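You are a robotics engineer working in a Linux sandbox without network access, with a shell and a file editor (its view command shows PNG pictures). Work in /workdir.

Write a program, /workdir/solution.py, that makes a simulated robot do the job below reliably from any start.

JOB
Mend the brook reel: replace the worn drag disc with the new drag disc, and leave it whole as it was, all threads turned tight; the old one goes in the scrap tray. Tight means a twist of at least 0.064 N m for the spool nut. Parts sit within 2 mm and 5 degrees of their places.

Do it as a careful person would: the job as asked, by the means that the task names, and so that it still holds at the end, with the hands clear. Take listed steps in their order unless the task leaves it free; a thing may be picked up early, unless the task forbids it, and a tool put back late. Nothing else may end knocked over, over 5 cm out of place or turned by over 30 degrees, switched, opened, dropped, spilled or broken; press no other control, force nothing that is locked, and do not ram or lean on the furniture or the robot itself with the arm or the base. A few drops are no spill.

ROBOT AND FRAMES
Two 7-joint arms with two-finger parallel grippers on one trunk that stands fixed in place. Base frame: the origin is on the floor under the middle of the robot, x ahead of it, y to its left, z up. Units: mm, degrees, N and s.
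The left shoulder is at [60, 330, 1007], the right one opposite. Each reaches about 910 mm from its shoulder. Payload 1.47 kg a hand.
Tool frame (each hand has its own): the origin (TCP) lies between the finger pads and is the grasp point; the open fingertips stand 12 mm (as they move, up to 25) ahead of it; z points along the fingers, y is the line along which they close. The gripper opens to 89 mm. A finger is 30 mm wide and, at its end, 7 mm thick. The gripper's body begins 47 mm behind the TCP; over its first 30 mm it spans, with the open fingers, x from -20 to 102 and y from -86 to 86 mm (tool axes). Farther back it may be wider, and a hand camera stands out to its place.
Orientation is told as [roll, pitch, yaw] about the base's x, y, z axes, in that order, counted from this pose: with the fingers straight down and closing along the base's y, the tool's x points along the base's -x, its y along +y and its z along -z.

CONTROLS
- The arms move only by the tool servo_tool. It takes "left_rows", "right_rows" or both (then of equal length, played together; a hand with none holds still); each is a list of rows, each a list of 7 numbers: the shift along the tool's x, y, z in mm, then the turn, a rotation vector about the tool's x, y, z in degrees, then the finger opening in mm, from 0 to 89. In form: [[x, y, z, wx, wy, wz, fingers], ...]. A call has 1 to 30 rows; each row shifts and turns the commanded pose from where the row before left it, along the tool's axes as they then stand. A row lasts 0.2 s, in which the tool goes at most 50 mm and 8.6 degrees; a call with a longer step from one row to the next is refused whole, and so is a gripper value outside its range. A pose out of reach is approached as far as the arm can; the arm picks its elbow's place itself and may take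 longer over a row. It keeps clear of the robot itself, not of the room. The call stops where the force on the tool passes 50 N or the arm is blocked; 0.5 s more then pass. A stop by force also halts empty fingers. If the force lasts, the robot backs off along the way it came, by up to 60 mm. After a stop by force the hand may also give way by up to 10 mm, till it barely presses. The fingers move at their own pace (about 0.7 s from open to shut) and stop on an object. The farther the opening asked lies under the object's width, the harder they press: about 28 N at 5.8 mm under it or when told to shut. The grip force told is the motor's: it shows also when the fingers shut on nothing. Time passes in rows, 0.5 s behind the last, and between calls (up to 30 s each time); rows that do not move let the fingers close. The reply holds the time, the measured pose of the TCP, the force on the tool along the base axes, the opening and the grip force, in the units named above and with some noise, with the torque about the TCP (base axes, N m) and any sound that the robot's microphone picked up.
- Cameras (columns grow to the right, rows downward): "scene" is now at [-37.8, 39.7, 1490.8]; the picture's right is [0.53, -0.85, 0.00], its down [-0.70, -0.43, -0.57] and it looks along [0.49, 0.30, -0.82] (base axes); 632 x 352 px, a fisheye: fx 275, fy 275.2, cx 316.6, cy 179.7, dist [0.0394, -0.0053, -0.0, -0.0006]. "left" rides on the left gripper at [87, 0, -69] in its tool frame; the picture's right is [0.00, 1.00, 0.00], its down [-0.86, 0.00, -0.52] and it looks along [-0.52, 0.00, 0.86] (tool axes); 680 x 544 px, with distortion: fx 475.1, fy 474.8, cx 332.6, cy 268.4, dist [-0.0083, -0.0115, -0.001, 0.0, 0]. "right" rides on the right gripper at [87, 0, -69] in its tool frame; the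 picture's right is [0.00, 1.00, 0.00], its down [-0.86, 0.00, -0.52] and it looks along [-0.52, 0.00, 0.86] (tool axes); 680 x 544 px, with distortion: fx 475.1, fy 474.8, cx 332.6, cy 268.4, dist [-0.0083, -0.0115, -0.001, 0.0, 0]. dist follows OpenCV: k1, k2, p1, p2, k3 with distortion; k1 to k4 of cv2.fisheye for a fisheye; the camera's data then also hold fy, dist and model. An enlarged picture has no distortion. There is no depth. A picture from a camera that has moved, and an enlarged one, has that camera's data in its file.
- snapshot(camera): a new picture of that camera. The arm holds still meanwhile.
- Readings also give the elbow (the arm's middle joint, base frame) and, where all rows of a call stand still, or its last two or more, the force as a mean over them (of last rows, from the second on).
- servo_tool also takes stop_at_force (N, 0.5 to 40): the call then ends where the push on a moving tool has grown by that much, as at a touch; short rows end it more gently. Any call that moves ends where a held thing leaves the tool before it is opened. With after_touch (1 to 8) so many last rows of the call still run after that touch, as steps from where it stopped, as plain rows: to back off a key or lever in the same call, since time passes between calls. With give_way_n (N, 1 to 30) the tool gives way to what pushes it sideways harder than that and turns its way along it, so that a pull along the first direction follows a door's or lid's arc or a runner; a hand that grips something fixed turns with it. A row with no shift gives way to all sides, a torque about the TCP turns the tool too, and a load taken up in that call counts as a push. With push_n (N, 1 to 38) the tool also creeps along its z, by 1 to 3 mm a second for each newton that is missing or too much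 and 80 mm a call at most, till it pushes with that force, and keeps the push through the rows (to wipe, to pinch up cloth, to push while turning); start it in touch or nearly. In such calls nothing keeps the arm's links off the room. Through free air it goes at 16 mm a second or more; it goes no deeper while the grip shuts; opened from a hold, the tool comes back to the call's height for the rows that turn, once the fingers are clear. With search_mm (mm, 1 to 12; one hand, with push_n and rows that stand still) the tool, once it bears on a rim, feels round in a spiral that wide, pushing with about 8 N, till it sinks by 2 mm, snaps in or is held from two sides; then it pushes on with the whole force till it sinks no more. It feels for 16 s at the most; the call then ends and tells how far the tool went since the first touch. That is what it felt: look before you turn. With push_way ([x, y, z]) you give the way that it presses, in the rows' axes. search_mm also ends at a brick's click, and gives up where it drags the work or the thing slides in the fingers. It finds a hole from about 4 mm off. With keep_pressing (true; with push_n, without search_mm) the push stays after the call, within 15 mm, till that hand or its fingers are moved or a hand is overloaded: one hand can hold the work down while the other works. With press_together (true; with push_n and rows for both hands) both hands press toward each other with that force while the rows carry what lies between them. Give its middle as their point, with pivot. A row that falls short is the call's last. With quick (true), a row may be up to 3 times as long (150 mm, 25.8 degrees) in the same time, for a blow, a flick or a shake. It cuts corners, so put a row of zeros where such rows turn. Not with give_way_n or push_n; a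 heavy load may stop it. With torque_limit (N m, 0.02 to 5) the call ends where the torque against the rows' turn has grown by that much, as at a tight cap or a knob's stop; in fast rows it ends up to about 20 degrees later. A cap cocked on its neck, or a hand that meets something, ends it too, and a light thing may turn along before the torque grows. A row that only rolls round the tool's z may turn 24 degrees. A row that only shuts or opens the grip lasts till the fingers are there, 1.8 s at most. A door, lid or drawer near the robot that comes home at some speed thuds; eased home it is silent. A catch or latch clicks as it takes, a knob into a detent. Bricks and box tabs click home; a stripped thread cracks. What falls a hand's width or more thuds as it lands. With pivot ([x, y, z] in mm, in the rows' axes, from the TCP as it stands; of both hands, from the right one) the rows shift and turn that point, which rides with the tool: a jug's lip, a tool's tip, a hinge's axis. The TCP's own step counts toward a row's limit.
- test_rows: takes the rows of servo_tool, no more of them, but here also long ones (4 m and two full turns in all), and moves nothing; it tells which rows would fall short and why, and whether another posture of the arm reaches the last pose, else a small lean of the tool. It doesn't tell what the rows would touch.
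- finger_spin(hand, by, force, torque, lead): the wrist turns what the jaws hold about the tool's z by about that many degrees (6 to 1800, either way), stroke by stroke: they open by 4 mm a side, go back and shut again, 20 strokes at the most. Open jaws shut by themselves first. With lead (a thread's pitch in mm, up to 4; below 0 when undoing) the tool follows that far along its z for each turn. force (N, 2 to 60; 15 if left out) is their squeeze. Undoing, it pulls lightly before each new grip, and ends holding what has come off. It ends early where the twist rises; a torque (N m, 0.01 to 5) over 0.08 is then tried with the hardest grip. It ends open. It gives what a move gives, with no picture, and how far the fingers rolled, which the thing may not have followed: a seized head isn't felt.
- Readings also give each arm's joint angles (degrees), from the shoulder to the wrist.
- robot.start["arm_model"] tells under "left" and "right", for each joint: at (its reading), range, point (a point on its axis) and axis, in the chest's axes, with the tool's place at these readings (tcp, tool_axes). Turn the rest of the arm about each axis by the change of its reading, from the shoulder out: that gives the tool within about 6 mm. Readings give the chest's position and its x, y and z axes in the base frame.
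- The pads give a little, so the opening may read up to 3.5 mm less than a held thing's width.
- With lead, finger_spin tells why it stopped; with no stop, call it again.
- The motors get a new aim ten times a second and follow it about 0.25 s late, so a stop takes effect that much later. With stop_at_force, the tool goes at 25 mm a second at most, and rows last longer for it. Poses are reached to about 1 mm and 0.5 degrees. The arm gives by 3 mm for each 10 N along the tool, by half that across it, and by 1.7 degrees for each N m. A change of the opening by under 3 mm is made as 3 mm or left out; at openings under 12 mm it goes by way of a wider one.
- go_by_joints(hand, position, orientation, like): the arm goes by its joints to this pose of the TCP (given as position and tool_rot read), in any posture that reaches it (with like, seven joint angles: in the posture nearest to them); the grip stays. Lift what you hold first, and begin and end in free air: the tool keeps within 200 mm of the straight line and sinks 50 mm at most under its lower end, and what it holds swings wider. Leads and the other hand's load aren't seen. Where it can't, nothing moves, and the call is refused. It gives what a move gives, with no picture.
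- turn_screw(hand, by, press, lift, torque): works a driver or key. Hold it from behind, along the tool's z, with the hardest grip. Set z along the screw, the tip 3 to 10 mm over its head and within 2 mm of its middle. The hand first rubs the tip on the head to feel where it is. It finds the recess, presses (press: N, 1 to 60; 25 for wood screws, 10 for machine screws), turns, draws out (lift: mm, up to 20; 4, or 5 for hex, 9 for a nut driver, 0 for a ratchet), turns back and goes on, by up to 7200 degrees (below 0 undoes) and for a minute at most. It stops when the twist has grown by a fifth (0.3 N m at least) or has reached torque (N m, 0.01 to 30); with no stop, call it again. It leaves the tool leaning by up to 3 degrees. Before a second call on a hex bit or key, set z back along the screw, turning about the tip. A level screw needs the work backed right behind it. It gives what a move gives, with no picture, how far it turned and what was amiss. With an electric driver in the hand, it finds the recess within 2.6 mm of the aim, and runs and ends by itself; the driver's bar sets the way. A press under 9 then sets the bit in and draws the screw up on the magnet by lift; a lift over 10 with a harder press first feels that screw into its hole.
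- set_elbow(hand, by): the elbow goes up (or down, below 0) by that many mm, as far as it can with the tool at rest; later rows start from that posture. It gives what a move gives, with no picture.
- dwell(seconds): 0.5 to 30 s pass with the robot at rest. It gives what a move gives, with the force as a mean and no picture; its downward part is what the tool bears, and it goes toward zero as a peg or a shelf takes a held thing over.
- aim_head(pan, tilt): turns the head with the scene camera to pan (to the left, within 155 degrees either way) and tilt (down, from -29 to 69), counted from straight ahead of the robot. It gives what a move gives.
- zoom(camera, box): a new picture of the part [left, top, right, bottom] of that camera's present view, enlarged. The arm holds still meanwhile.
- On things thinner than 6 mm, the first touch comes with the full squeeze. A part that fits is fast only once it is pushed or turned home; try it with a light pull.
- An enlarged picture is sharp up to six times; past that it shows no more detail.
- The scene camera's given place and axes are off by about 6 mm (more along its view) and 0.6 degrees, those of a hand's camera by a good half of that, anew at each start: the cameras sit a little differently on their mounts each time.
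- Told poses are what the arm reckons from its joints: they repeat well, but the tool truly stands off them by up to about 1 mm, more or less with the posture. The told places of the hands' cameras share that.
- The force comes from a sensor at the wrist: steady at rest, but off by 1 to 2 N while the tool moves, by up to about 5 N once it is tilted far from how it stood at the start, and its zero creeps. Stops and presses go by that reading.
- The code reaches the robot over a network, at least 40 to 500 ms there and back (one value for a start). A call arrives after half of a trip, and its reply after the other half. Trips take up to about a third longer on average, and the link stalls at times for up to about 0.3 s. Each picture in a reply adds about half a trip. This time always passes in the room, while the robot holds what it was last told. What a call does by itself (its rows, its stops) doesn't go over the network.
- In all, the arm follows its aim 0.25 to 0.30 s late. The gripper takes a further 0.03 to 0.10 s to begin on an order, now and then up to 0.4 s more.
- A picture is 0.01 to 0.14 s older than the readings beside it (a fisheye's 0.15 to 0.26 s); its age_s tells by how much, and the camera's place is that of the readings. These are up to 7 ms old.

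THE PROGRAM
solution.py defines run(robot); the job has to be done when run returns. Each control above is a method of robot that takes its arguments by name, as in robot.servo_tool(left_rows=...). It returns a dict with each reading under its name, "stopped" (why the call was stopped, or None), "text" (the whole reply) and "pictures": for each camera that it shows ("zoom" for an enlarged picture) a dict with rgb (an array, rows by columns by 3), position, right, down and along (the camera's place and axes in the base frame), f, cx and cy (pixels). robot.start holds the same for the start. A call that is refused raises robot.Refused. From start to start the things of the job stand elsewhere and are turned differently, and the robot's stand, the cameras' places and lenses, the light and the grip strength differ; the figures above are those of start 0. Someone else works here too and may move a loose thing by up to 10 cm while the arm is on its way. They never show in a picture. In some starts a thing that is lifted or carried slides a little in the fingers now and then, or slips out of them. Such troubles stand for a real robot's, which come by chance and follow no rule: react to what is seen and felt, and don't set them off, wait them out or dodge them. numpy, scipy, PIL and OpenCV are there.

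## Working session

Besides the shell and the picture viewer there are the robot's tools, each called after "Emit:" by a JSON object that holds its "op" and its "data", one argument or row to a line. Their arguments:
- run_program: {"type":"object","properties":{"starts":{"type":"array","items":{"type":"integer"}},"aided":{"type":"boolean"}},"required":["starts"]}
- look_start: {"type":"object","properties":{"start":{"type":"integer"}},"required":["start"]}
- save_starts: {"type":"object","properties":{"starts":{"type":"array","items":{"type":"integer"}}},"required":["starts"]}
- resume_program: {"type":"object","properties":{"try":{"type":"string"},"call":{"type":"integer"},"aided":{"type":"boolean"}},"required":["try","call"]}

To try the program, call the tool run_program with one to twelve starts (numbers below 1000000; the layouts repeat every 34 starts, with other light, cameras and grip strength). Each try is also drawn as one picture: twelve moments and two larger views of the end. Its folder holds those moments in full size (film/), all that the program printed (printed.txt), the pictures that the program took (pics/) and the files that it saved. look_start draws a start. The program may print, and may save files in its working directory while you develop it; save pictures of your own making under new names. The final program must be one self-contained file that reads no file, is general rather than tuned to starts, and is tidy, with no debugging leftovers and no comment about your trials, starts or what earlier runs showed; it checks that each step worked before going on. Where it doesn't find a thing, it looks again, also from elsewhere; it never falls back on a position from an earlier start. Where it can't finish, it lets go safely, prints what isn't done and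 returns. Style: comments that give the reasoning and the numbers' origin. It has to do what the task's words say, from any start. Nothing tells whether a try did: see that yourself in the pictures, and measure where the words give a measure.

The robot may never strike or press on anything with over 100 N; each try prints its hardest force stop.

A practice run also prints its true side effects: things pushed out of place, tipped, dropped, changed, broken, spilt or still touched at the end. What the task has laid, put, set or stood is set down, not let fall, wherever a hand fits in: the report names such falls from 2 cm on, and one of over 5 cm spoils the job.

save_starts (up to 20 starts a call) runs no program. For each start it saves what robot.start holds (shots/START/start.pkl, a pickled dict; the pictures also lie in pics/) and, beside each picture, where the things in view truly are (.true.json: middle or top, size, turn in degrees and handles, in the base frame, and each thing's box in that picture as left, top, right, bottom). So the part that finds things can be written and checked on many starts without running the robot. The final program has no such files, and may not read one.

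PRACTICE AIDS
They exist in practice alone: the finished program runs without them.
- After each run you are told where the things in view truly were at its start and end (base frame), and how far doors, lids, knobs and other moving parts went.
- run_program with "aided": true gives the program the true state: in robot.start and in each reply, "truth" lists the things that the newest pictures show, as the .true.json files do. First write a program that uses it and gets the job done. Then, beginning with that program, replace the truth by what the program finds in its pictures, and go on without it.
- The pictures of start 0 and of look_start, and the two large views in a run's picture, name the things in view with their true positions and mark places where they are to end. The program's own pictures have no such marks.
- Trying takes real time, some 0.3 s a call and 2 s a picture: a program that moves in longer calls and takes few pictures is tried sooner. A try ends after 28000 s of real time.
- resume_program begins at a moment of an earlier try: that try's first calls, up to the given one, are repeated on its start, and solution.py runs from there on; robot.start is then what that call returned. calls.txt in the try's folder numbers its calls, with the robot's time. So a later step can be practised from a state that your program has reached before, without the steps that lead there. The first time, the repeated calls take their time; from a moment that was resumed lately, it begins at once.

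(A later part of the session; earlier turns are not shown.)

```bash
cd /workdir; cat src/60_job.py
```

```text
LEVEL = 5.0         # degrees; a part that is tilted more has tumbled
# Leant so far with its camera up, the gripper's body and wrist are still some 20 mm over the bench.
TIPPING_LEAN = -66.0


class Mender(Bench):
    """The job. Every transfer is repeated until a look shows the part where it should be."""

    def __init__(self, robot):
        super().__init__(robot)
        self.undone = 0.0       # degrees by which the nut has been turned loose
        self.tight = False
        self.spare_place = None     # where the part in hand can be set down if need be
        self.turning_place = None   # where a tumbled part has been laid to be tipped over
        self.doubt = 0.0            # grows with each failure, so that the next grip is another one
        self.random = np.random.default_rng(0)

    # ---- where a part is

    def on_spindle(self, pose):
        return apart(pose.t, self.spindle) < 3.5 and pose.tilt < 15

    def seated(self, part, pose):
        # Heights from two views are good to about 1 mm.
        return self.on_spindle(pose) and abs(pose.t[2] - self.height - part.seat) < 2 and pose.tilt < LEVEL

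    def spool_turn(self, pose):
        """Clockwise turn that brings the spool's knob back; the nut drags it on by the last 1.5 degrees."""
        return wrap(pose.yaw - self.reel.yaw - 1.5)

    def spool_fitted(self, part, pose):
        return self.seated(part, pose) and abs(self.spool_turn(pose)) < 3

    def clear_of_reel(self, part, pose):
        """Off the cradle plate, which is 100 by 92 mm with its middle 8 mm toward the foot."""
        offset = upright(self.spindle, self.foot).inverse().apply(pose.t)[:2] - (8, 0)
        return np.max(np.abs(offset) - (50, 46)) > part.width / 2

    def in_tray(self, part, pose):
        if apart(pose.t, self.tray.t) > 150:
            return False
        offset = self.locate_tray().inverse().apply(pose.t)
        return np.all(np.abs(offset[:2]) < np.array(TRAY_SIZE) / 2 - 12) and offset[2] < part.height + 4

    # ---- handling

    def reel_yaw(self):
        """The tool's yaw that puts the fingers between the frame's pillars, within the wrist's inward range."""
        sign = self.worker.sign
        return sign * ((sign * self.foot + 20) % 180 - 20)

    def plan_grip(self, arm, part, pose):
        """The tool's pose to take a loose part across its rim, as deep as its neighbours and the ground allow."""
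        waist, axis, lean = part.waist(pose), pose.R[:, 2], arm.lean(pose.t)
        easy, length = arm.easy_yaw(pose.t), finger_length(part.width)
        if lean > MOST_LEAN:
            raise Stuck(f"the {part.name} lies out of reach")
        tips = np.array([(x, side * (part.width / 2 + out), length) for x in range(-15, 16, 5)
                         for side in (-1, 1) for out in (0, part.spare / 2 + 2, part.spare / 2 + 7)])
        deepest = max(part.depth - part.rim / 2, 5 * np.hypot(*axis[:2]))
        # Held with this yaw, the spool goes back into the reel with its knob where it was.
        wished = wrap(arm.sign * (self.reel_yaw() + self.spool_turn(pose) - easy))
        wished = wished if part is SPOOL and -8 < wished < 170 and not lean else 0
        plans = []
        for inward, shift in product([wished, *range(5, 180, 5)], (0, -5, 5, -9, 9)):
            axes = tool_turn(easy, lean) @ turn(UP, -arm.sign * inward)
            tool = Pose(axes, waist - axes @ (shift, 0, length))
            points = tool.apply(tips)
            # The tips keep 1.3 mm over things beside them, a little more than the arm's error.
            depth, roomy = (min(deepest, np.min(points[:, 2] - self.relief(points, part, margin)) - 1.3)
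                            for margin in (1.5, 10))
            askew = abs(axes[:, 1] @ axis)      # past 0.35 the jaws would twist the part or miss its width
            cost = (3 * (deepest - depth) + 0.2 * (deepest - roomy) + 0.1 * abs(shift) + 0.01 * abs(inward - wished)
                    + 10 * askew + 100 * max(askew - 0.35, 0))
            plans.append((cost + self.doubt * self.random.random(), tool.shifted(UP * -depth)))
        return min(plans, key=lambda plan: plan[0])[1]

    def grip_pose(self, part, pose, yaw, depth=None):
        """The tool's pose to grip a part on the spindle."""
        return Pose(tool_turn(yaw), pose.t + UP * (finger_length(part.width) - (depth or part.depth)))

    def reach_round(self, arm, part, tool, tumbled=False):
        """Bring the open fingers down round a part."""
        above = tool.shifted(UP * (part.depth + 6 + tumbled * part.width / 2))
        self.travel(arm, above, part.width + part.spare)
        arm.settle(above, within=1.0)
        if arm.feel(tool, step=2.5) and arm.pose.t[2] > tool.t[2] + 1.5:
            raise Mishap(f"the fingers met something over the {part.name}")
        arm.settle(tool, within=0.8)

    def pick(self, arm, part, pose):
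        """Take hold of a part and note how it sits in the fingers."""
        if not self.on_spindle(pose):
            tool = self.plan_grip(arm, part, pose)
        elif part is NUT:
            return self.unscrew()
        else:
            pose = pose if part is SPOOL else upright((*self.spindle[:2], pose.t[2]))
            tool = self.grip_pose(part, pose, self.reel_yaw())
        self.reach_round(arm, part, tool, pose.tilt > LEVEL)
        arm.grip(part, pose)
        if part is not WORN and pose.tilt < LEVEL:
            view = arm.look(pose.t, part.width / 2 + 8)
            expected = arm.tool_in(view) @ arm.grasp
            seen, share = fit([view], part, expected, free_height=True)
            if share > 0.5 and abs(seen.t[2] - expected.t[2]) < 3:
                arm.grasp = arm.tool_in(view).inverse() @ seen

    def carry(self, arm, point, axes):
        """Carry the load's face to above a point, no higher than what stands in the way, so that a slip does
        little harm. Returns the tool's pose that would bring the face to the point itself."""
        part, start = arm.load, arm.pose @ arm.grasp
        goal = Pose(axes, point - axes @ arm.grasp.t)
        # The fingers' corners stand 13 mm out from the part. The tray is always cleared, as it may have been moved.
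        tops = self.relief(np.linspace(start.t, point, 40), part, part.width / 2 + 15)
        face = max(self.height + TRAY_HEIGHT, *tops) + 4 + max(part.hang(start.R), part.hang(axes @ arm.grasp.R))
        arm.rise(arm.pose.t[2] + face - start.t[2], step=12)
        self.places[part] = goal @ arm.grasp
        arm.move(goal.shifted(UP * (face - point[2])), step=25)
        return goal

    def release(self, arm, part):
        arm.open(part.width + part.spare)
        arm.rise(arm.pose.t[2] + part.depth + 12, step=10)

    def put_down(self, arm, point, axes):
        """Set the load down on the bench or in the tray; point is the ground under it."""
        part = arm.load
        goal = self.carry(arm, point + UP * part.hang(axes @ arm.grasp.R), axes)
        # Anything unforeseen is lower than the tray, and is felt on the way down.
        touched = arm.feel(goal.shifted(UP * 6), step=4) or arm.feel(goal.shifted(UP * -7))
        if touched and arm.pose.t[2] > goal.t[2] + 9:
            raise Mishap(f"the {part.name} met something on its way down")
        self.places[part] = goal @ arm.grasp
        self.release(arm, part)

    def check_grasp(self, arm):
        """Look whether the load has slid in the fingers, and follow it if it has."""
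        part = arm.load
        view = arm.look((arm.pose @ arm.grasp).t, part.width / 2 + 8)
        expected = arm.tool_in(view) @ arm.grasp
        seen, share = fit([view], part, expected)
        if share > 0.55 and np.linalg.norm(seen.t - expected.t) < 0.4:
            return
        trials = [fit([view], part, expected.shifted(UP * -drop), True, True) for drop in (0, 2, 4, 6)]
        seen, share = max(trials, key=lambda trial: trial[1])
        if share < 0.55 or seen.tilt > 6:
            raise Mishap(f"the {part.name} sits askew in the fingers")
        arm.grasp = arm.tool_in(view).inverse() @ seen

    def thread_on(self, arm, rest, axes):
        """Lower the load over the spindle till its face is at rest (a height over the bench)."""
        part = arm.load
        self.carry(arm, self.level(self.spindle, rest), axes)
        self.check_grasp(arm)
        goal = Pose(axes, self.level(self.spindle, rest) - axes @ arm.grasp.t)
        tip = goal.shifted(UP * (SPINDLE.seat + part.height - rest))      # the load's foot level with the tip
        # The aim is put right on the way down, so that the joints' play stays on one side.
        arm.move(tip.shifted(UP * 2.5))
        if apart(arm.pose.t, tip.t) > 0.5:
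            arm.move(Pose(arm.pose.R, tip.t + UP * 1.2))
        # The spindle's cone and shoulder take up about 1 mm; if the part lands on one, places round it are tried.
        drift = np.zeros(3)
        for shift in [np.zeros(3)] * 2 + [radius * heading(angle) for radius in (1, 2) for angle in (0, 180, 90, 270)]:
            aim = Pose(arm.pose.R, goal.t + shift - drift)
            if drift.any():
                arm.move(Pose(aim.R, np.array([*aim.t[:2], arm.pose.t[2] + 2.5])))
            # Sliding down it rubs with up to 3 N, since the cradle lets the reel follow only so far.
            arm.feel(aim.shifted(UP * -3.5), step=0.8 if part is NUT else 1.2, force=4.5)
            if goal.t[2] + 1.5 <= arm.pose.t[2] < tip.t[2] - 6:
                # Past the shoulder it can only be rubbing, so it is pushed on from where it is.
                arm.feel(arm.pose.shifted(UP * (goal.t[2] - 3.5 - arm.pose.t[2])), step=1.2, force=6.0)
            if arm.pose.t[2] < goal.t[2] + 1.5:
                return
            drift = (arm.pose.t - aim.t) * (1, 1, 0)
        if part is not NUT or self.nut_is_free():
            raise Mishap(f"the {part.name} does not go onto the spindle")

    def let_go(self, arm):
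        """After a mishap: set down whatever the fingers may still hold, open them and draw back."""
        part, arm.load = arm.load, None
        if part is not None:
            def held():
                return arm.read("width") > arm.opening + 3

            face = arm.pose @ arm.grasp
            # What is threaded on the spindle stays there: lifting it might drag the reel out of its cradle.
            threaded = self.on_spindle(face) and face.t[2] - part.height < self.height + SPINDLE.seat - 1.5
            if held() and not threaded and not self.clear_of_reel(part, face):
                arm.feel(arm.pose.shifted(UP * (self.height + SPINDLE.seat + 8 + part.height - face.t[2])), step=5)
                arm.feel(arm.pose.shifted((self.spare_place - face.t) * (1, 1, 0)), step=5)
            if held() and not threaded:
                arm.feel(Pose(arm.pose.R, self.level(arm.pose.t, 12)), step=2.5)
            self.places[part] = upright(self.level(arm.pose.t, part.seat if threaded else part.height))
            arm.open(part.width + part.spare)
        if not arm.parked:
            arm.rise(self.height + NUT.seat + 35, step=10)

    # ---- the nut

    def stroke_start(self, clockwise):
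        """Open fingers round the nut's top, 1.7 mm over the knob, at the start of a quarter turn.

        The strokes go round the place where the reel was found, in the middle of its play in the cradle.
        """
        arm = self.worker
        yaw = self.reel_yaw() + (90 * arm.sign if clockwise == (arm.sign > 0) else 0)
        return self.grip_pose(NUT, upright(self.level(self.reel.t, NUT.seat)), yaw, depth=4.3)

    def take_nut(self, start):
        """Grip the nut on the spindle; it stands 0.7 mm higher for each turn that it is undone."""
        arm = self.worker
        self.reach_round(arm, NUT, start)
        rise = 0.7 * np.clip(self.undone / 360, 0, THREAD_TURNS)
        arm.grip(NUT, upright(self.level(start.t, NUT.seat + rise)))

    def nut_is_free(self):
        """Lift the held nut by 6 mm. While the thread holds, the reel follows, still between its cradle's lugs."""
        arm, gripped = self.worker, self.worker.pose
        arm.move(gripped.shifted(UP * 6), step=2, rest=1)
        seen = candidates(arm.look(self.reel.t, 40), SPOOL, upright(self.reel.t + UP * 2), 5, 1)
        if seen and seen[0].t[2] - self.reel.t[2] < 0.3 * (arm.pose.t[2] - gripped.t[2]):
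            return True
        arm.feel(gripped, step=2)
        return False

    def unscrew(self):
        """Turn the nut off by quarter turns; ends holding it free."""
        arm, start = self.worker, self.stroke_start(clockwise=False)
        self.tight = False
        self.take_nut(start)
        while self.undone < 360 * (THREAD_TURNS + 3):
            arm.roll(-90)
            self.undone += 90
            if self.undone >= 360 * (THREAD_TURNS + 0.5):       # half a turn to spare
                grasp = arm.pose.inverse() @ upright(self.level(arm.pose.t, NUT.seat + 0.7 * THREAD_TURNS))
                if self.nut_is_free():
                    arm.grasp = grasp
                    return
            self.next_stroke(start)
        self.undone = 360 * THREAD_TURNS
        raise Mishap("the nut does not come off")

    def next_stroke(self, start):
        """Take a new grip at start. The place is put right by halves, as single readings scatter by 0.5 mm."""
        pose = self.worker.pose
        error = start.t - pose.t
        self.worker.regrip(wrap(pose.yaw - start.yaw), start.R.T @ np.where(np.abs(error) > 0.5, error / 2, 0))

    def screw_down(self):
        """Turn the held nut, which stands on the spindle, down to the spool and tight."""
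        arm, start = self.worker, self.stroke_start(clockwise=True)
        while self.undone > -360 * 2:
            # The running torque is under 0.02 N m and the readings scatter by as much again. In the last
            # turn the guard is keener and the rows are short, so that the stop comes in time.
            step, limit = (22.5, 0.07) if self.undone > 270 else (10, 0.04)
            if arm.roll(90, step, torque_limit=limit):
                self.next_stroke(start)
                self.tight = self.tighten()
                if self.tight:
                    return self.release(arm, NUT)
            self.undone -= 90
            self.next_stroke(start)
        self.undone = 360 * THREAD_TURNS
        raise Mishap("the nut does not take the thread")

    def tighten(self):
        """Turn on in small steps from a fresh grip, and tell whether the twist has passed what is asked.

        It climbs over some 20 degrees of the nut, and the hand gives as much again. Twice the twist asked
        for covers the sensor's error of 0.01 N m; a weaker grip slips before that, which does no harm.
        """
        arm, twists = self.worker, []
        zero = arm.read("torque")[2]
        while len(twists) < 9 and max(twists, default=0) < 2 * TIGHT:
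            arm.roll(6)
            twists.append(arm.read("torque")[2] - zero)
        return max(twists) > TIGHT + 0.025

    # ---- transfers

    def to_mat(self, part, pose, carrier, taker):
        self.spare_place = self.free_place(part, pose.t, carrier, taker)
        self.pick(carrier, part, pose)
        self.put_down(carrier, self.spare_place, carrier.swung(self.spare_place))

    def to_side(self, part, pose, arm):
        self.to_mat(part, pose, arm, self.worker)

    def to_tray(self, part, pose, arm):
        self.locate_tray()
        taker = self.tray_arm()
        if arm is not taker:
            return self.to_mat(part, pose, arm, taker)
        self.spare_place = self.tray.t
        self.pick(arm, part, pose)
        self.put_down(arm, self.tray.t, tool_turn(arm.easy_yaw(self.tray.t), min(arm.lean(self.tray.t), MOST_LEAN)))

    def lies_ready(self, part, pose):
        """Whether the worker can take a part squarely and to the full depth, as fitting it needs."""
        if self.worker.lean(pose.t) or not self.clear_of_reel(part, pose):
            return False
        return np.linalg.norm(self.plan_grip(self.worker, part, pose).t - self.grip_pose(part, pose, 0).t) < 2

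    def to_spindle(self, part, pose, arm):
        if not self.on_spindle(pose) and not self.lies_ready(part, pose):
            return self.to_mat(part, pose, arm, self.worker)
        if part is NUT and self.on_spindle(pose):
            self.take_nut(self.stroke_start(clockwise=True))
            return self.screw_down()
        if part is SPOOL and self.seated(part, pose):
            return self.turn_spool(pose)
        if not self.on_spindle(pose):
            self.spare_place = self.level(pose.t)
            self.sight_spindle()
        self.pick(arm, part, pose)
        if part is NUT:
            self.thread_on(arm, NUT.seat + 0.7 * THREAD_TURNS, self.stroke_start(clockwise=True).R)
            arm.move(arm.pose.shifted(UP * -0.5))       # about 2 N, for the thread to catch
            self.undone = 360 * THREAD_TURNS
            self.screw_down()
        else:
            self.thread_on(arm, part.seat, tool_turn(self.reel_yaw()))
            self.release(arm, part)

    def turn_spool(self, pose):
        """Turn the seated spool toward its old place. Gripped 4.5 mm deep, the fingers pass over the pillars."""
        arm, by = self.worker, np.clip(self.spool_turn(pose), -90, 90)
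        yaw = self.reel_yaw() + max(by * arm.sign, 0) * arm.sign
        self.reach_round(arm, SPOOL, self.grip_pose(SPOOL, pose, yaw, depth=4.5))
        arm.grip(SPOOL, pose)
        arm.roll(by, step=10, torque_limit=0.15)
        self.places[SPOOL] = upright(pose.t, pose.yaw - by)
        self.release(arm, SPOOL)

    def set_right(self, part, pose, arm):
        """One move toward having a tumbled part face up on the mat."""
        if pose.tilt < np.degrees(np.arctan2(part.width, part.height)) - 15:
            return self.to_mat(part, pose, arm, self.worker)        # let go, it drops onto its back
        ready = self.turning_place is not None and apart(pose.t, self.turning_place) < 40
        # It is tipped with the fingers pointing away from the robot, so its face must point toward the robot.
        if pose.tilt > 171:
            pose = facing(pose.t, 0.01 * heading(arm.easy_yaw(pose.t) + 180) - UP)
        if ready and abs(arm.inward(pose) - 180) < 35:
            return self.tip_over(part, pose, arm)
        # At the mat's near edge the wrist is over nothing. It must not pass over the spool or the tray.
        edge = [self.spindle + (-150, arm.sign * aside, 0) for aside in (60, 0, 120, -60, 180)]
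        lanes = [np.linspace(point + (20, 0, 0), point - (100, 0, 0), 7) for point in edge]
        source = edge[np.argmin([self.relief(lane, part, 70).max() for lane in lanes])]
        self.spare_place = self.turning_place = place = self.free_place(part, source, arm, self.worker)
        self.pick(arm, part, pose)
        self.put_down(arm, place, turn(UP, arm.easy_yaw(place) + 180 - pose.yaw) @ arm.pose.R)

    def tip_over(self, part, pose, arm):
        """Grip a part with the tool leant far over, bring the tool upright and a little past, and set it down.

        That turns it by 70 to 85 degrees: from its side onto its back, or from its face onto its side.
        """
        waist, length, slant = part.waist(pose), finger_length(part.width), np.radians(-TIPPING_LEAN)
        # The waist comes 5 mm inside the fingertips, as near their middle as keeps their low corner off the mat.
        shift = np.clip((waist[2] - self.height - 1.3 - 5 * np.cos(slant)) / np.sin(slant) - 15, -14.5, 0)
        contact, axes = np.array([shift, 0, length - 5]), tool_turn(pose.yaw, TIPPING_LEAN)
        self.spare_place = self.level(waist)
        self.reach_round(arm, part, Pose(axes, waist - axes @ contact), tumbled=True)
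        arm.grip(part, pose)

        def gap(lean):
            """How far the fingers' low corner is over the mat when the part touches it."""
            axes = tool_turn(pose.yaw, lean)
            return (axes @ ((15, 0, length) - arm.grasp.t))[2] + part.hang(axes @ arm.grasp.R)

        lean = max((lean for lean in range(0, 21) if gap(lean) > 0.8), default=0)
        self.put_down(arm, self.level(waist), tool_turn(pose.yaw, lean))

    def tray_arm(self):
        """Up to 12 degrees of lean a disc is still set down gently; farther off, the other hand takes over."""
        return self.worker if self.worker.lean(self.tray.t) < 12 else self.nearest_arm(self.tray.t)

    def bring(self, part, transfer, done):
        """Look, and transfer the part, until it is seen to be done."""
        def choose_arm(point):
            if apart(point, self.spindle) < 30:
                return self.worker
            wished = self.tray_arm() if part is WORN else self.worker
            return self.nearest_arm(point) if wished.lean(point) else wished

        self.doubt = 0.0
        for _ in range(14):
            try:
                self.draw_back()
                pose = self.locate(part, choose_arm)
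                if pose.tilt > LEVEL and part is not WORN and not self.on_spindle(pose):
                    self.set_right(part, pose, choose_arm(pose.t))
                elif done(part, pose):
                    return
                else:
                    transfer(part, pose, choose_arm(pose.t))
            except Mishap as mishap:
                print(f"Trying again: {mishap}.")
                self.doubt += 2.0
        raise Stuck(f"the {part.name} could not be brought to its place")

    def draw_back(self):
        for arm in self.arms:
            self.let_go(arm)

    # ---- the steps

    def prepare(self):
        """Find all that the job needs before the reel is opened."""
        for _ in range(3):
            try:
                self.draw_back()
                self.find_reel()
                self.calibrate_cameras()
                self.locate_tray()
                return
            except Mishap as mishap:
                print(f"Trying again: {mishap}.")
        raise Stuck("the reel could not be measured")

    def steps(self):
        yield "find the reel and the scrap tray", self.prepare
        yield "have the new drag disc at hand", lambda: self.bring(
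            NEW, self.to_side, self.lies_ready)
        yield "take off the spool nut", lambda: self.bring(NUT, self.to_side, self.clear_of_reel)
        yield "take off the spool", lambda: self.bring(SPOOL, self.to_side, self.clear_of_reel)
        yield "put the worn drag disc in the scrap tray", lambda: self.bring(WORN, self.to_tray, self.in_tray)
        yield "fit the new drag disc", lambda: self.bring(NEW, self.to_spindle, self.seated)
        yield "fit the spool", lambda: self.bring(SPOOL, self.to_spindle, self.spool_fitted)
        yield "turn the spool nut on tight", lambda: self.bring(
            NUT, self.to_spindle, lambda part, pose: self.tight and self.seated(part, pose))


def run(robot):
    mender = Mender(robot)
    steps = list(mender.steps())
    try:
        while steps:
            steps[0][1]()
            steps.pop(0)
        print("The reel is mended.")
    except (Stuck, Mishap, robot.Refused) as reason:
        print(f"Stopped: {reason}. Not done: {'; '.join(name for name, _ in steps)}.")
    for arm in mender.arms:
        try:
            mender.let_go(arm)
            arm.park()
        except (Mishap, robot.Refused) as reason:
            print(f"The {arm.side} hand is not drawn back: {reason}.")
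```

```bash
cd /workdir; cat src/40_arm.py src/50_bench.py
```

```text
class Mishap(Exception):
    """A step did not work; it can be tried again after a fresh look."""


class Stuck(Exception):
    """The job cannot be finished."""


DOWN = np.diag([-1.0, 1.0, -1.0])   # tool axes at roll, pitch and yaw 0
STILL = (0.0,) * 6                  # a row that does not move
REACH = 712.0       # of an upright tool near bench height, from the shoulder: 649 + 76 at the wrist, less a margin
MOST_LEAN = 24.0    # leant farther, the gripper's camera side comes down to the things on the bench


def tool_turn(yaw, lean=0.0):
    """Tool axes with the fingers down, leant away from the camera's side by lean."""
    return turn(UP, yaw) @ turn((0, 1, 0), -lean) @ DOWN


def finger_length(opening):
    """How far the fingertips stand ahead of the TCP; measured by touching the bench at these openings."""
    return float(np.interp(opening, [0, 16, 30, 45, 59, 70, 89], [24.4, 25.3, 24.9, 23.7, 21.4, 18.7, 12.3]))


class Arm:
    """One arm with its gripper and camera. Moves start from the measured pose, so errors do not add up."""

    def __init__(self, robot, side):
        self.robot, self.side = robot, side
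        self.sign = 1 if side == "left" else -1
        self.reply = robot.start
        self.shoulder = np.array(robot.start["chest position"]) + (60, 330 * self.sign, 0)
        self.lens = robot.start["pictures"][side]
        self.told_mount = self.pose.inverse() @ camera_pose(self.lens)
        self.mount = Pose(np.eye(3), np.zeros(3))
        self.opening = 89.0
        self.load = None        # the part in the fingers
        self.grasp = None       # its pose in the tool frame
        self.parked = False

    def read(self, name):
        return self.reply[f"{self.side}_{name}"]

    @property
    def pose(self):
        axes = Rotation.from_euler("xyz", self.read("tool_rot"), degrees=True).as_matrix() @ DOWN
        return Pose(axes, np.array(self.read("position"), float))

    # ---- reach

    def outward(self, point):
        return float(np.degrees(np.arctan2(*(point - self.shoulder)[1::-1])))

    def easy_yaw(self, point):
        """The least inward yaw at a point that keeps the last joint off its stop (it meets it at 12 degrees)."""
        return self.outward(point) + 14 * self.sign

    def inward(self, pose):
        """How far the tool is yawed inward from the easy yaw. The wrist allows up to about 330 degrees."""
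        return (self.sign * (pose.yaw - self.easy_yaw(pose.t)) + 45) % 360 - 45

    def swung(self, point):
        """The tool's axes when the arm has swung round to a point with the wrist still. A load keeps its tilt."""
        return turn(UP, self.outward(point) - self.outward(self.pose.t)) @ self.pose.R

    def lean(self, point):
        """Outward lean needed to grip at a point. The 247 mm from wrist to TCP gain 4.2 mm a degree."""
        beyond = apart(point, self.shoulder) - REACH
        return 0.0 if beyond <= 0 else (beyond + 9) / 4.2

    def vantage(self, point, height, aside=0.0):
        """An upright pose over a point, or as near to that as the arm reaches, to look at it from."""
        span = min(apart(point, self.shoulder), REACH - 10 - 0.15 * max(height - 80, 0))
        outward = self.outward(point)
        place = self.shoulder + span * heading(outward) + aside * heading(outward + 90)
        return Pose(tool_turn(self.easy_yaw(point)), np.array([*place[:2], point[2] + height]))

    # ---- motion

    def play(self, rows, **guard):
        """Run rows; those of six keep the present opening. Returns whether a guard stopped them."""
        rows = [[float(value) for value in (*row, self.opening)[:7]] for row in rows]
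        self.parked = False
        for first in range(0, len(rows), 30):
            self.reply = self.robot.servo_tool(**{f"{self.side}_rows": rows[first:first + 30]}, **guard)
            stopped = self.reply["stopped"]
            # The pads read up to 3.5 mm under a part's width.
            if self.load and ("left the tool" in (stopped or "") or abs(self.read("width") - self.load.width) > 3.5):
                raise Mishap(f"the {self.load.name} is not in the fingers")
            if stopped and not guard:
                raise Mishap(f"the {self.side} arm was stopped: {stopped}")
            if stopped:
                return True
        return False

    def move(self, goal, step=40.0, rest=0, **guard):
        """Go straight to a pose, by at most step mm and 8 degrees a row, and stand still for rest rows."""
        swing = self.inward(goal) - self.inward(self.pose)
        if abs(swing) > 150:        # the shorter way round might pass the wrist's stop
            self.move(Pose(turn(UP, self.sign * swing / 2) @ self.pose.R, (self.pose.t + goal.t) / 2), step)
        pose = self.pose
        shift, twist = pose.R.T @ (goal.t - pose.t), to_rotvec(pose.R.T @ goal.R)
        count = int(np.ceil(max(np.linalg.norm(shift) / step, np.linalg.norm(twist) / 8, 1)))
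        rows = [[*(from_rotvec(twist * k / count).T @ shift / count), *(twist / count)] for k in range(count)]
        return self.play(rows + [STILL] * rest, **guard)

    def settle(self, goal, within):
        """Take up the joints' play, about 1 mm. Part steps do not overshoot when the play changes sides."""
        for _ in range(4):
            error = goal.t - self.pose.t
            if np.abs(error).max() <= within and np.abs(to_rotvec(self.pose.R.T @ goal.R)).max() < 0.8:
                return
            self.move(goal.shifted(-np.clip(0.35 * error, -0.4, 0.4)))
        if np.linalg.norm(goal.t - self.pose.t) > 3:
            raise Mishap(f"the {self.side} arm does not reach its aim")

    def rise(self, height, step=40.0):
        """Go straight up till the TCP is at least at that height."""
        if self.pose.t[2] < height - 1:
            self.move(self.pose.shifted(UP * (height - self.pose.t[2])), step)

    def feel(self, goal, step=1.5, force=3.0):
        """Go slowly till a touch. 3 N is just above the sensor's error in motion; the servo's lag
        adds some 3 N for each mm of a row. Returns whether it touched."""
        way, before = goal.t - self.pose.t, np.array(self.read("contact_force"))
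        stopped = self.move(goal, step, stop_at_force=force)
        # The guard counts from the start of each call, so it can miss a touch near a call's end.
        return stopped or (before - self.read("contact_force")) @ way > 2.5 * np.linalg.norm(way)

    def open(self, opening):
        self.load, self.opening = None, min(opening, 89.0)
        self.play([STILL])

    def grip(self, part, pose):
        """Close on a part that was seen at a pose. Asking for 10 mm less than its width gives the full force."""
        self.opening, self.load = part.width - 10, part
        self.grasp = self.pose.inverse() @ pose
        self.grasp.t[1] -= part.waist(self.grasp)[1]        # the jaws draw it to their middle
        self.play([STILL] * 2)

    def roll(self, degrees, step=22.5, **guard):
        """Turn about the tool's z, clockwise as seen from above."""
        count = int(np.ceil(abs(degrees) / step))
        return self.play([(0, 0, 0, 0, 0, degrees / count)] * count, **guard)

    def regrip(self, degrees, shift):
        """Let go of the load, roll, shift a little and grip again. The shifting row lets the arm catch up."""
        wide = self.load.width + self.load.spare
        self.play([(*STILL, wide)] + [(0, 0, 0, 0, 0, degrees / 4, wide)] * 4 + [(*shift, 0, 0, 0, wide), STILL])

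    def park(self):
        """Up and back to the arm's own side, out of the other one's way, elbow up."""
        if self.parked:
            return
        home = Pose(tool_turn(25 * self.sign), self.shoulder + (400, 0, -10))
        self.rise(home.t[2] - 120)
        try:
            # With the wrist's joint near -150 the tool has half a turn of inward yaw ahead of it.
            self.reply = self.robot.go_by_joints(hand=self.side, position=home.t.tolist(),
                                                 orientation=[0, 0, 25 * self.sign], like=[0, 0, 0, 100, 0, 80, -150])
        except self.robot.Refused:
            self.move(home)
        self.parked = True

    # ---- camera

    def snapshot(self):
        return View(self.robot.snapshot(camera=self.side)["pictures"][self.side], self.mount)

    def look(self, point, half):
        """An enlarged picture of what lies within half of a point."""
        camera = self.pose @ self.told_mount @ self.mount
        size = np.array(self.lens["rgb"].shape[1::-1])
        # Past six times, enlarging shows no more.
        share = np.clip(2 * half * self.lens["f"] / np.linalg.norm(point - camera.t) / size[1], 1 / 6, 1)
        corner = np.clip(project(self.lens, camera, point) - share * size / 2, 0, size * (1 - share))
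        reply = self.robot.zoom(camera=self.side, box=[int(v) for v in (*corner, *(corner + share * size))])
        return View(reply["pictures"]["zoom"], self.mount)

    def tool_in(self, view):
        """The tool's pose when a picture was taken; the camera's data have more digits than the readings."""
        return view.told @ self.told_mount.inverse()


class Bench:
    """The two arms and what they have seen: finds the reel, the loose parts, the tray and free room."""

    def __init__(self, robot):
        self.arms = [Arm(robot, "left"), Arm(robot, "right")]
        self.height = 730.0     # a usual bench, as a first guess; it is then felt on the nut
        self.felt = False
        self.worker = None      # the arm nearer to the reel; only it reaches the reel upright
        self.reel = None        # pose of the spool's face as found
        self.spindle = None     # the spindle's axis at bench height; the reel has 1 mm of play in its cradle
        self.foot = None        # direction from the spindle to the reel's foot
        self.tray = None
        self.places = {}        # where each part was seen last

    def level(self, point, over=0.0):
        """The point that lies so high over the bench, above or below the given one."""
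        return np.array([point[0], point[1], self.height + over])

    def nearest_arm(self, point):
        return min(self.arms, key=lambda arm: apart(point, arm.shoulder))

    def relief(self, points, moved, margin):
        """Height of the highest thing, other than the moved part, that stands within margin of each point."""
        def placed(pose, posts):
            return np.column_stack([pose.apply(posts[:, :3] * (1, 1, 0))[:, :2], posts[:, 2], posts[:, 3] + self.height])

        posts = [placed(upright(self.spindle, self.foot), FRAME_POSTS), placed(self.tray, TRAY_POSTS)]
        for part, pose in self.places.items():
            if part is not moved:
                posts.append([(*pose.t[:2], part.width / 2, pose.t[2])])
                if part is SPOOL:
                    posts.append([(*pose.apply(KNOB)[:2], 5, pose.t[2] + SPOOL.knob)])
        posts = np.concatenate(posts)
        near = np.linalg.norm(points[..., None, :2] - posts[:, :2], axis=-1) < posts[:, 2] + margin
        return np.where(near, posts[:, 3], self.height).max(-1)

    def travel(self, arm, goal, opening=89.0):
        """Take an empty hand to a pose, with the fingertips 10 mm over the highest thing, the nut."""
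        for other in self.arms:
            if other is not arm:
                other.park()
        safe = self.height + NUT.seat + 35
        if apart(arm.pose.t, goal.t) > 3:
            arm.rise(safe)
        arm.opening = opening
        if goal.t[2] < safe:
            arm.move(goal.shifted(UP * (safe - goal.t[2])))
        arm.move(goal, rest=1)      # pictures are older than their poses, so the arm must be at rest

    def overview(self, arm, point):
        """A whole picture from 210 mm up. It shows some 200 mm to each side of the point and beyond it."""
        back = 60 * heading(arm.outward(point))
        self.travel(arm, arm.vantage(self.level(point) - back, 210))
        return arm.snapshot()

    def sweep(self, near):
        """Overviews of a point and then of the bench round it, near ones first: (arm, view, middle)."""
        grid = [np.array([x, y, self.height]) for x in (620, 740) for y in (-320, -160, 0, 160, 320)]
        for point in [self.level(near)] + sorted(grid, key=lambda point: apart(point, near)):
            arm = self.nearest_arm(point)
            yield arm, self.overview(arm, point), point + (40, 0, 0)

    # ---- the reel

    def find_reel(self):
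        for arm in self.arms:
            arm.park()
        # The sweep starts in the middle of what both arms reach.
        for arm, view, middle in self.sweep(np.array([660.0, 0.0, 0.0])):
            for other_height in (0, 25, -25):
                plane = upright(self.level(middle, SPOOL.seat + other_height))
                for guess in candidates(view, SPOOL, plane, 240, 2):
                    self.worker = self.nearest_arm(guess.t)
                    spool = self.study(self.worker, SPOOL, guess)
                    if spool is not None:
                        self.reel = upright(spool.t, spool.yaw)
                        self.height = spool.t[2] - SPOOL.seat
                        return
        raise Stuck("the reel was not found")

    def sight_spool(self, arm, poses):
        """Views of the spool in the reel from these tool poses, with its pose as each shows it."""
        sightings = []
        for pose in poses:
            self.travel(arm, pose)
            view = arm.look(self.reel.t, 60)
            for guess in spot(view, SPOOL, upright(self.reel.t), 15, 1):
                spool, share = fit([view], SPOOL, upright(guess.t, self.reel.yaw), True, True)
                if share > 0.5:
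                    sightings.append((view, spool))
        if len(sightings) < max(len(poses) - 1, 2):
            raise Mishap("the spool is not seen well enough to calibrate a camera")
        return sightings

    def feel_height(self):
        """Touch the nut's top with nearly shut fingers. That gives all heights in the tool's own terms."""
        arm = self.worker
        top = Pose(tool_turn(arm.easy_yaw(self.reel.t)), self.level(self.spindle, NUT.seat + finger_length(7)))
        self.travel(arm, top.shifted(UP * 14), opening=7)
        for _ in range(3):
            # The uncalibrated camera's heights are off by up to 8 mm. A second touch must bear out the first.
            if not arm.feel(top.shifted(UP * -10), step=1.0):
                break
            first = arm.pose.t[2]
            arm.rise(first + 3)
            if arm.feel(top.shifted(UP * -10), step=0.6) and abs(arm.pose.t[2] - first) < 0.7:
                self.height += arm.pose.t[2] - top.t[2]
                self.felt = True
                arm.rise(first + 10)
                return
        raise Mishap("the nut was not felt on the reel")

    def calibrate_cameras(self):
        """The cameras sit up to 8 mm off their told places; the spindle needs 1 mm. The spool is the target."""
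        arm = self.worker
        yaw = arm.easy_yaw(self.reel.t)
        inward = -30 * heading(yaw)
        poses = [Pose(tool_turn(yaw + roll * arm.sign), self.reel.t + shift + UP * height) for roll, shift, height in
                 ((0, inward, 75), (0, 0, 55), (0, 0, 95), (40, 0, 75), (80, 0, 95), (80, 0, 55))]
        sightings = self.sight_spool(arm, poses)
        self.spindle = self.level(calibrate(sightings, self.reel)[1].t)
        self.feel_height()
        arm.mount, self.reel, error = calibrate(sightings, upright(self.level(self.spindle, SPOOL.seat), self.reel.yaw))
        if error > 0.3:
            raise Mishap("the views of the spool do not agree")
        self.spindle = self.level(self.reel.t)
        self.foot = foot_direction([View(view.picture, arm.mount) for view, _ in sightings], self.spindle + UP * 5)
        for part in (NUT, SPOOL, WORN):
            self.places[part] = upright(self.level(self.spindle, part.seat), self.reel.yaw)

        helper = next(other for other in self.arms if other is not arm)
        poses = [helper.vantage(self.reel.t, height, aside) for height, aside in ((160, -25), (90, 25))]
        helper.mount, _, _ = calibrate(self.sight_spool(helper, poses), self.reel, known=True)

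    def sight_spindle(self):
        """Look where the bare spindle now stands."""
        arm, tip = self.worker, self.level(self.spindle, SPINDLE.seat)
        for height, aside in ((70, 0), (95, 25), (95, -25)):
            self.travel(arm, arm.vantage(tip, height, aside))
            view = arm.look(tip, 20)
            for guess in spot(view, SPINDLE, upright(tip), 4):
                pose, share = fit([view], SPINDLE, guess)
                if share > 0.75 and apart(pose.t, self.reel.t) < 4:
                    self.spindle = self.level(pose.t)
                    return
        raise Mishap("the spindle is not seen in its place")

    # ---- loose things

    def study(self, arm, part, guess):
        """The pose of a part that lies level and face up near a guess, from two close views; None if it is not there."""
        views, poses = [], []
        for aside in (-30, 30):
            self.travel(arm, arm.vantage(guess.t, 85, aside))
            views.append(arm.look(guess.t, part.width / 2 + 22))
            poses += candidates(views[-1], part, upright(guess.t), 20)[:1]
            if len(poses) < len(views):
                return None
        middle = triangulate(views, poses)
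        # Two views give the height to about 1.5 mm; a part that near to a known height lies on it.
        for known in (part.height, part.seat):
            if self.felt and abs(middle[2] - self.height - known) < 2.5:
                middle[2] = self.height + known
        # Each view is fitted by itself, as the joints' play shifts them against each other.
        fits = [fit([view], part, Pose(pose.R, view.meet(pose.t, middle[2]))) for view, pose in zip(views, poses)]
        if min(share for _, share in fits) < 0.55 or apart(fits[0][0].t, fits[1][0].t) > 2.5:
            return None
        return Pose(fits[0][0].R, (fits[0][0].t + fits[1][0].t) / 2)

    def search(self, arm, part, point):
        """Score and pose of what looks most like the part, in any attitude, within 40 mm of a point."""
        views, point = [], self.level(point)
        over = arm.vantage(point + UP * 10, 85)
        for inward in (0, 70, 140):
            self.travel(arm, Pose(turn(UP, inward * arm.sign) @ over.R, over.t))
            views.append(arm.look(point + UP * 15, part.width / 2 + 45))

        def plausible(pose):
            middle = pose.apply((0, 0, -part.height / 2))
            red, _, blue = views[0].colour(facing(middle, unit(views[0].camera.t - middle)), part.width / 3) + 1
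            # The discs look alike from the back, so one is never sought where the other lies.
            taken = any(np.linalg.norm(other.waist(place) - part.waist(pose)) < 8
                        for other, place in self.places.items() if other is not part)
            return not taken and (part in (NEW, WORN) or red > 1.35 * blue)

        return max(((score, pose) for score, pose in fit_drum(views, part, point, 40) if plausible(pose)),
                   key=lambda found: found[0], default=(0.0, None))

    def sightings(self, part, choose_arm):
        """Look for a part, ever farther from where it was last. Yields scores of up to 1, with poses."""
        last, searched = self.places.get(part), []

        def in_reach(point):
            return choose_arm(point).lean(point) < 2 * MOST_LEAN

        def face_up(guess):
            pose = None
            if in_reach(guess.t) and -8 < guess.t[2] - self.height < 80:
                pose = self.study(choose_arm(guess.t), part, guess)
            return float(pose is not None and -3 < pose.t[2] - self.height - part.height < 50), pose

        if last is not None and last.tilt < 30:
            yield face_up(upright(last.t, last.yaw))
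        for _, view, middle in self.sweep(self.spindle - (50, 0, 0) if last is None else last.t):
            for guess in candidates(view, part, upright(self.level(middle, part.height)), 240)[:2]:
                yield face_up(guess)
            if last is None:
                continue        # only a part that has been handled can have tumbled
            likely = [point for point, _ in spot_drum([view], part, self.level(middle), 200, 4)]
            for point in [last.t] + likely[:2] + [self.spindle] + likely[2:]:
                if in_reach(point) and all(apart(point, other) > 30 for other in searched):
                    searched.append(point)
                    score, pose = self.search(choose_arm(point), part, point)
                    if pose is not None and pose.tilt < 6 and score > FAINT:
                        yield face_up(upright(pose.t))      # that measures a level part more finely
                    yield score, pose

    def locate(self, part, choose_arm):
        """Where a part is now. A faint likeness counts only when no better one shows anywhere."""
        best = (0.0, None)
        for found in self.sightings(part, choose_arm):
            best = max(best, found, key=lambda sighting: sighting[0])
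            if best[0] > CLEAR:
                break
        if best[0] < FAINT:
            raise Stuck(f"the {part.name} was not found")
        self.places[part] = best[1]
        return best[1]

    def locate_tray(self):
        for _, view, middle in self.sweep(self.spindle - (50, 0, 0) if self.tray is None else self.tray.t):
            tray = find_tray(view, middle, 280)
            if tray is not None:
                self.tray = tray
                return tray
        raise Stuck("the scrap tray was not found")

    def free_place(self, part, source, carrier, taker):
        """A place for a part on the bare mat, near source, that both these arms reach upright."""
        focus = self.level(source)
        for arm in (carrier, taker) * 5:
            focus -= max(apart(focus, arm.shoulder) - REACH + 50, 0) * heading(arm.outward(focus))
        points, room = free_room(self.overview(carrier, focus), focus, 220)
        # Beside the part there should be room for the open fingers, and some more for their knuckles.
        score = 6 * np.minimum(room, part.width / 2 + 26) - np.linalg.norm(points - self.level(source), axis=-1)
        for arm in (carrier, taker):
            score[np.linalg.norm((points - arm.shoulder)[..., :2], axis=-1) > REACH - 12] = -np.inf
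        score[room < part.width / 2 + 10] = -np.inf
        if np.isinf(score.max()):
            raise Mishap(f"there is no room on the mat for the {part.name}")
        return points[np.unravel_index(score.argmax(), score.shape)]
```

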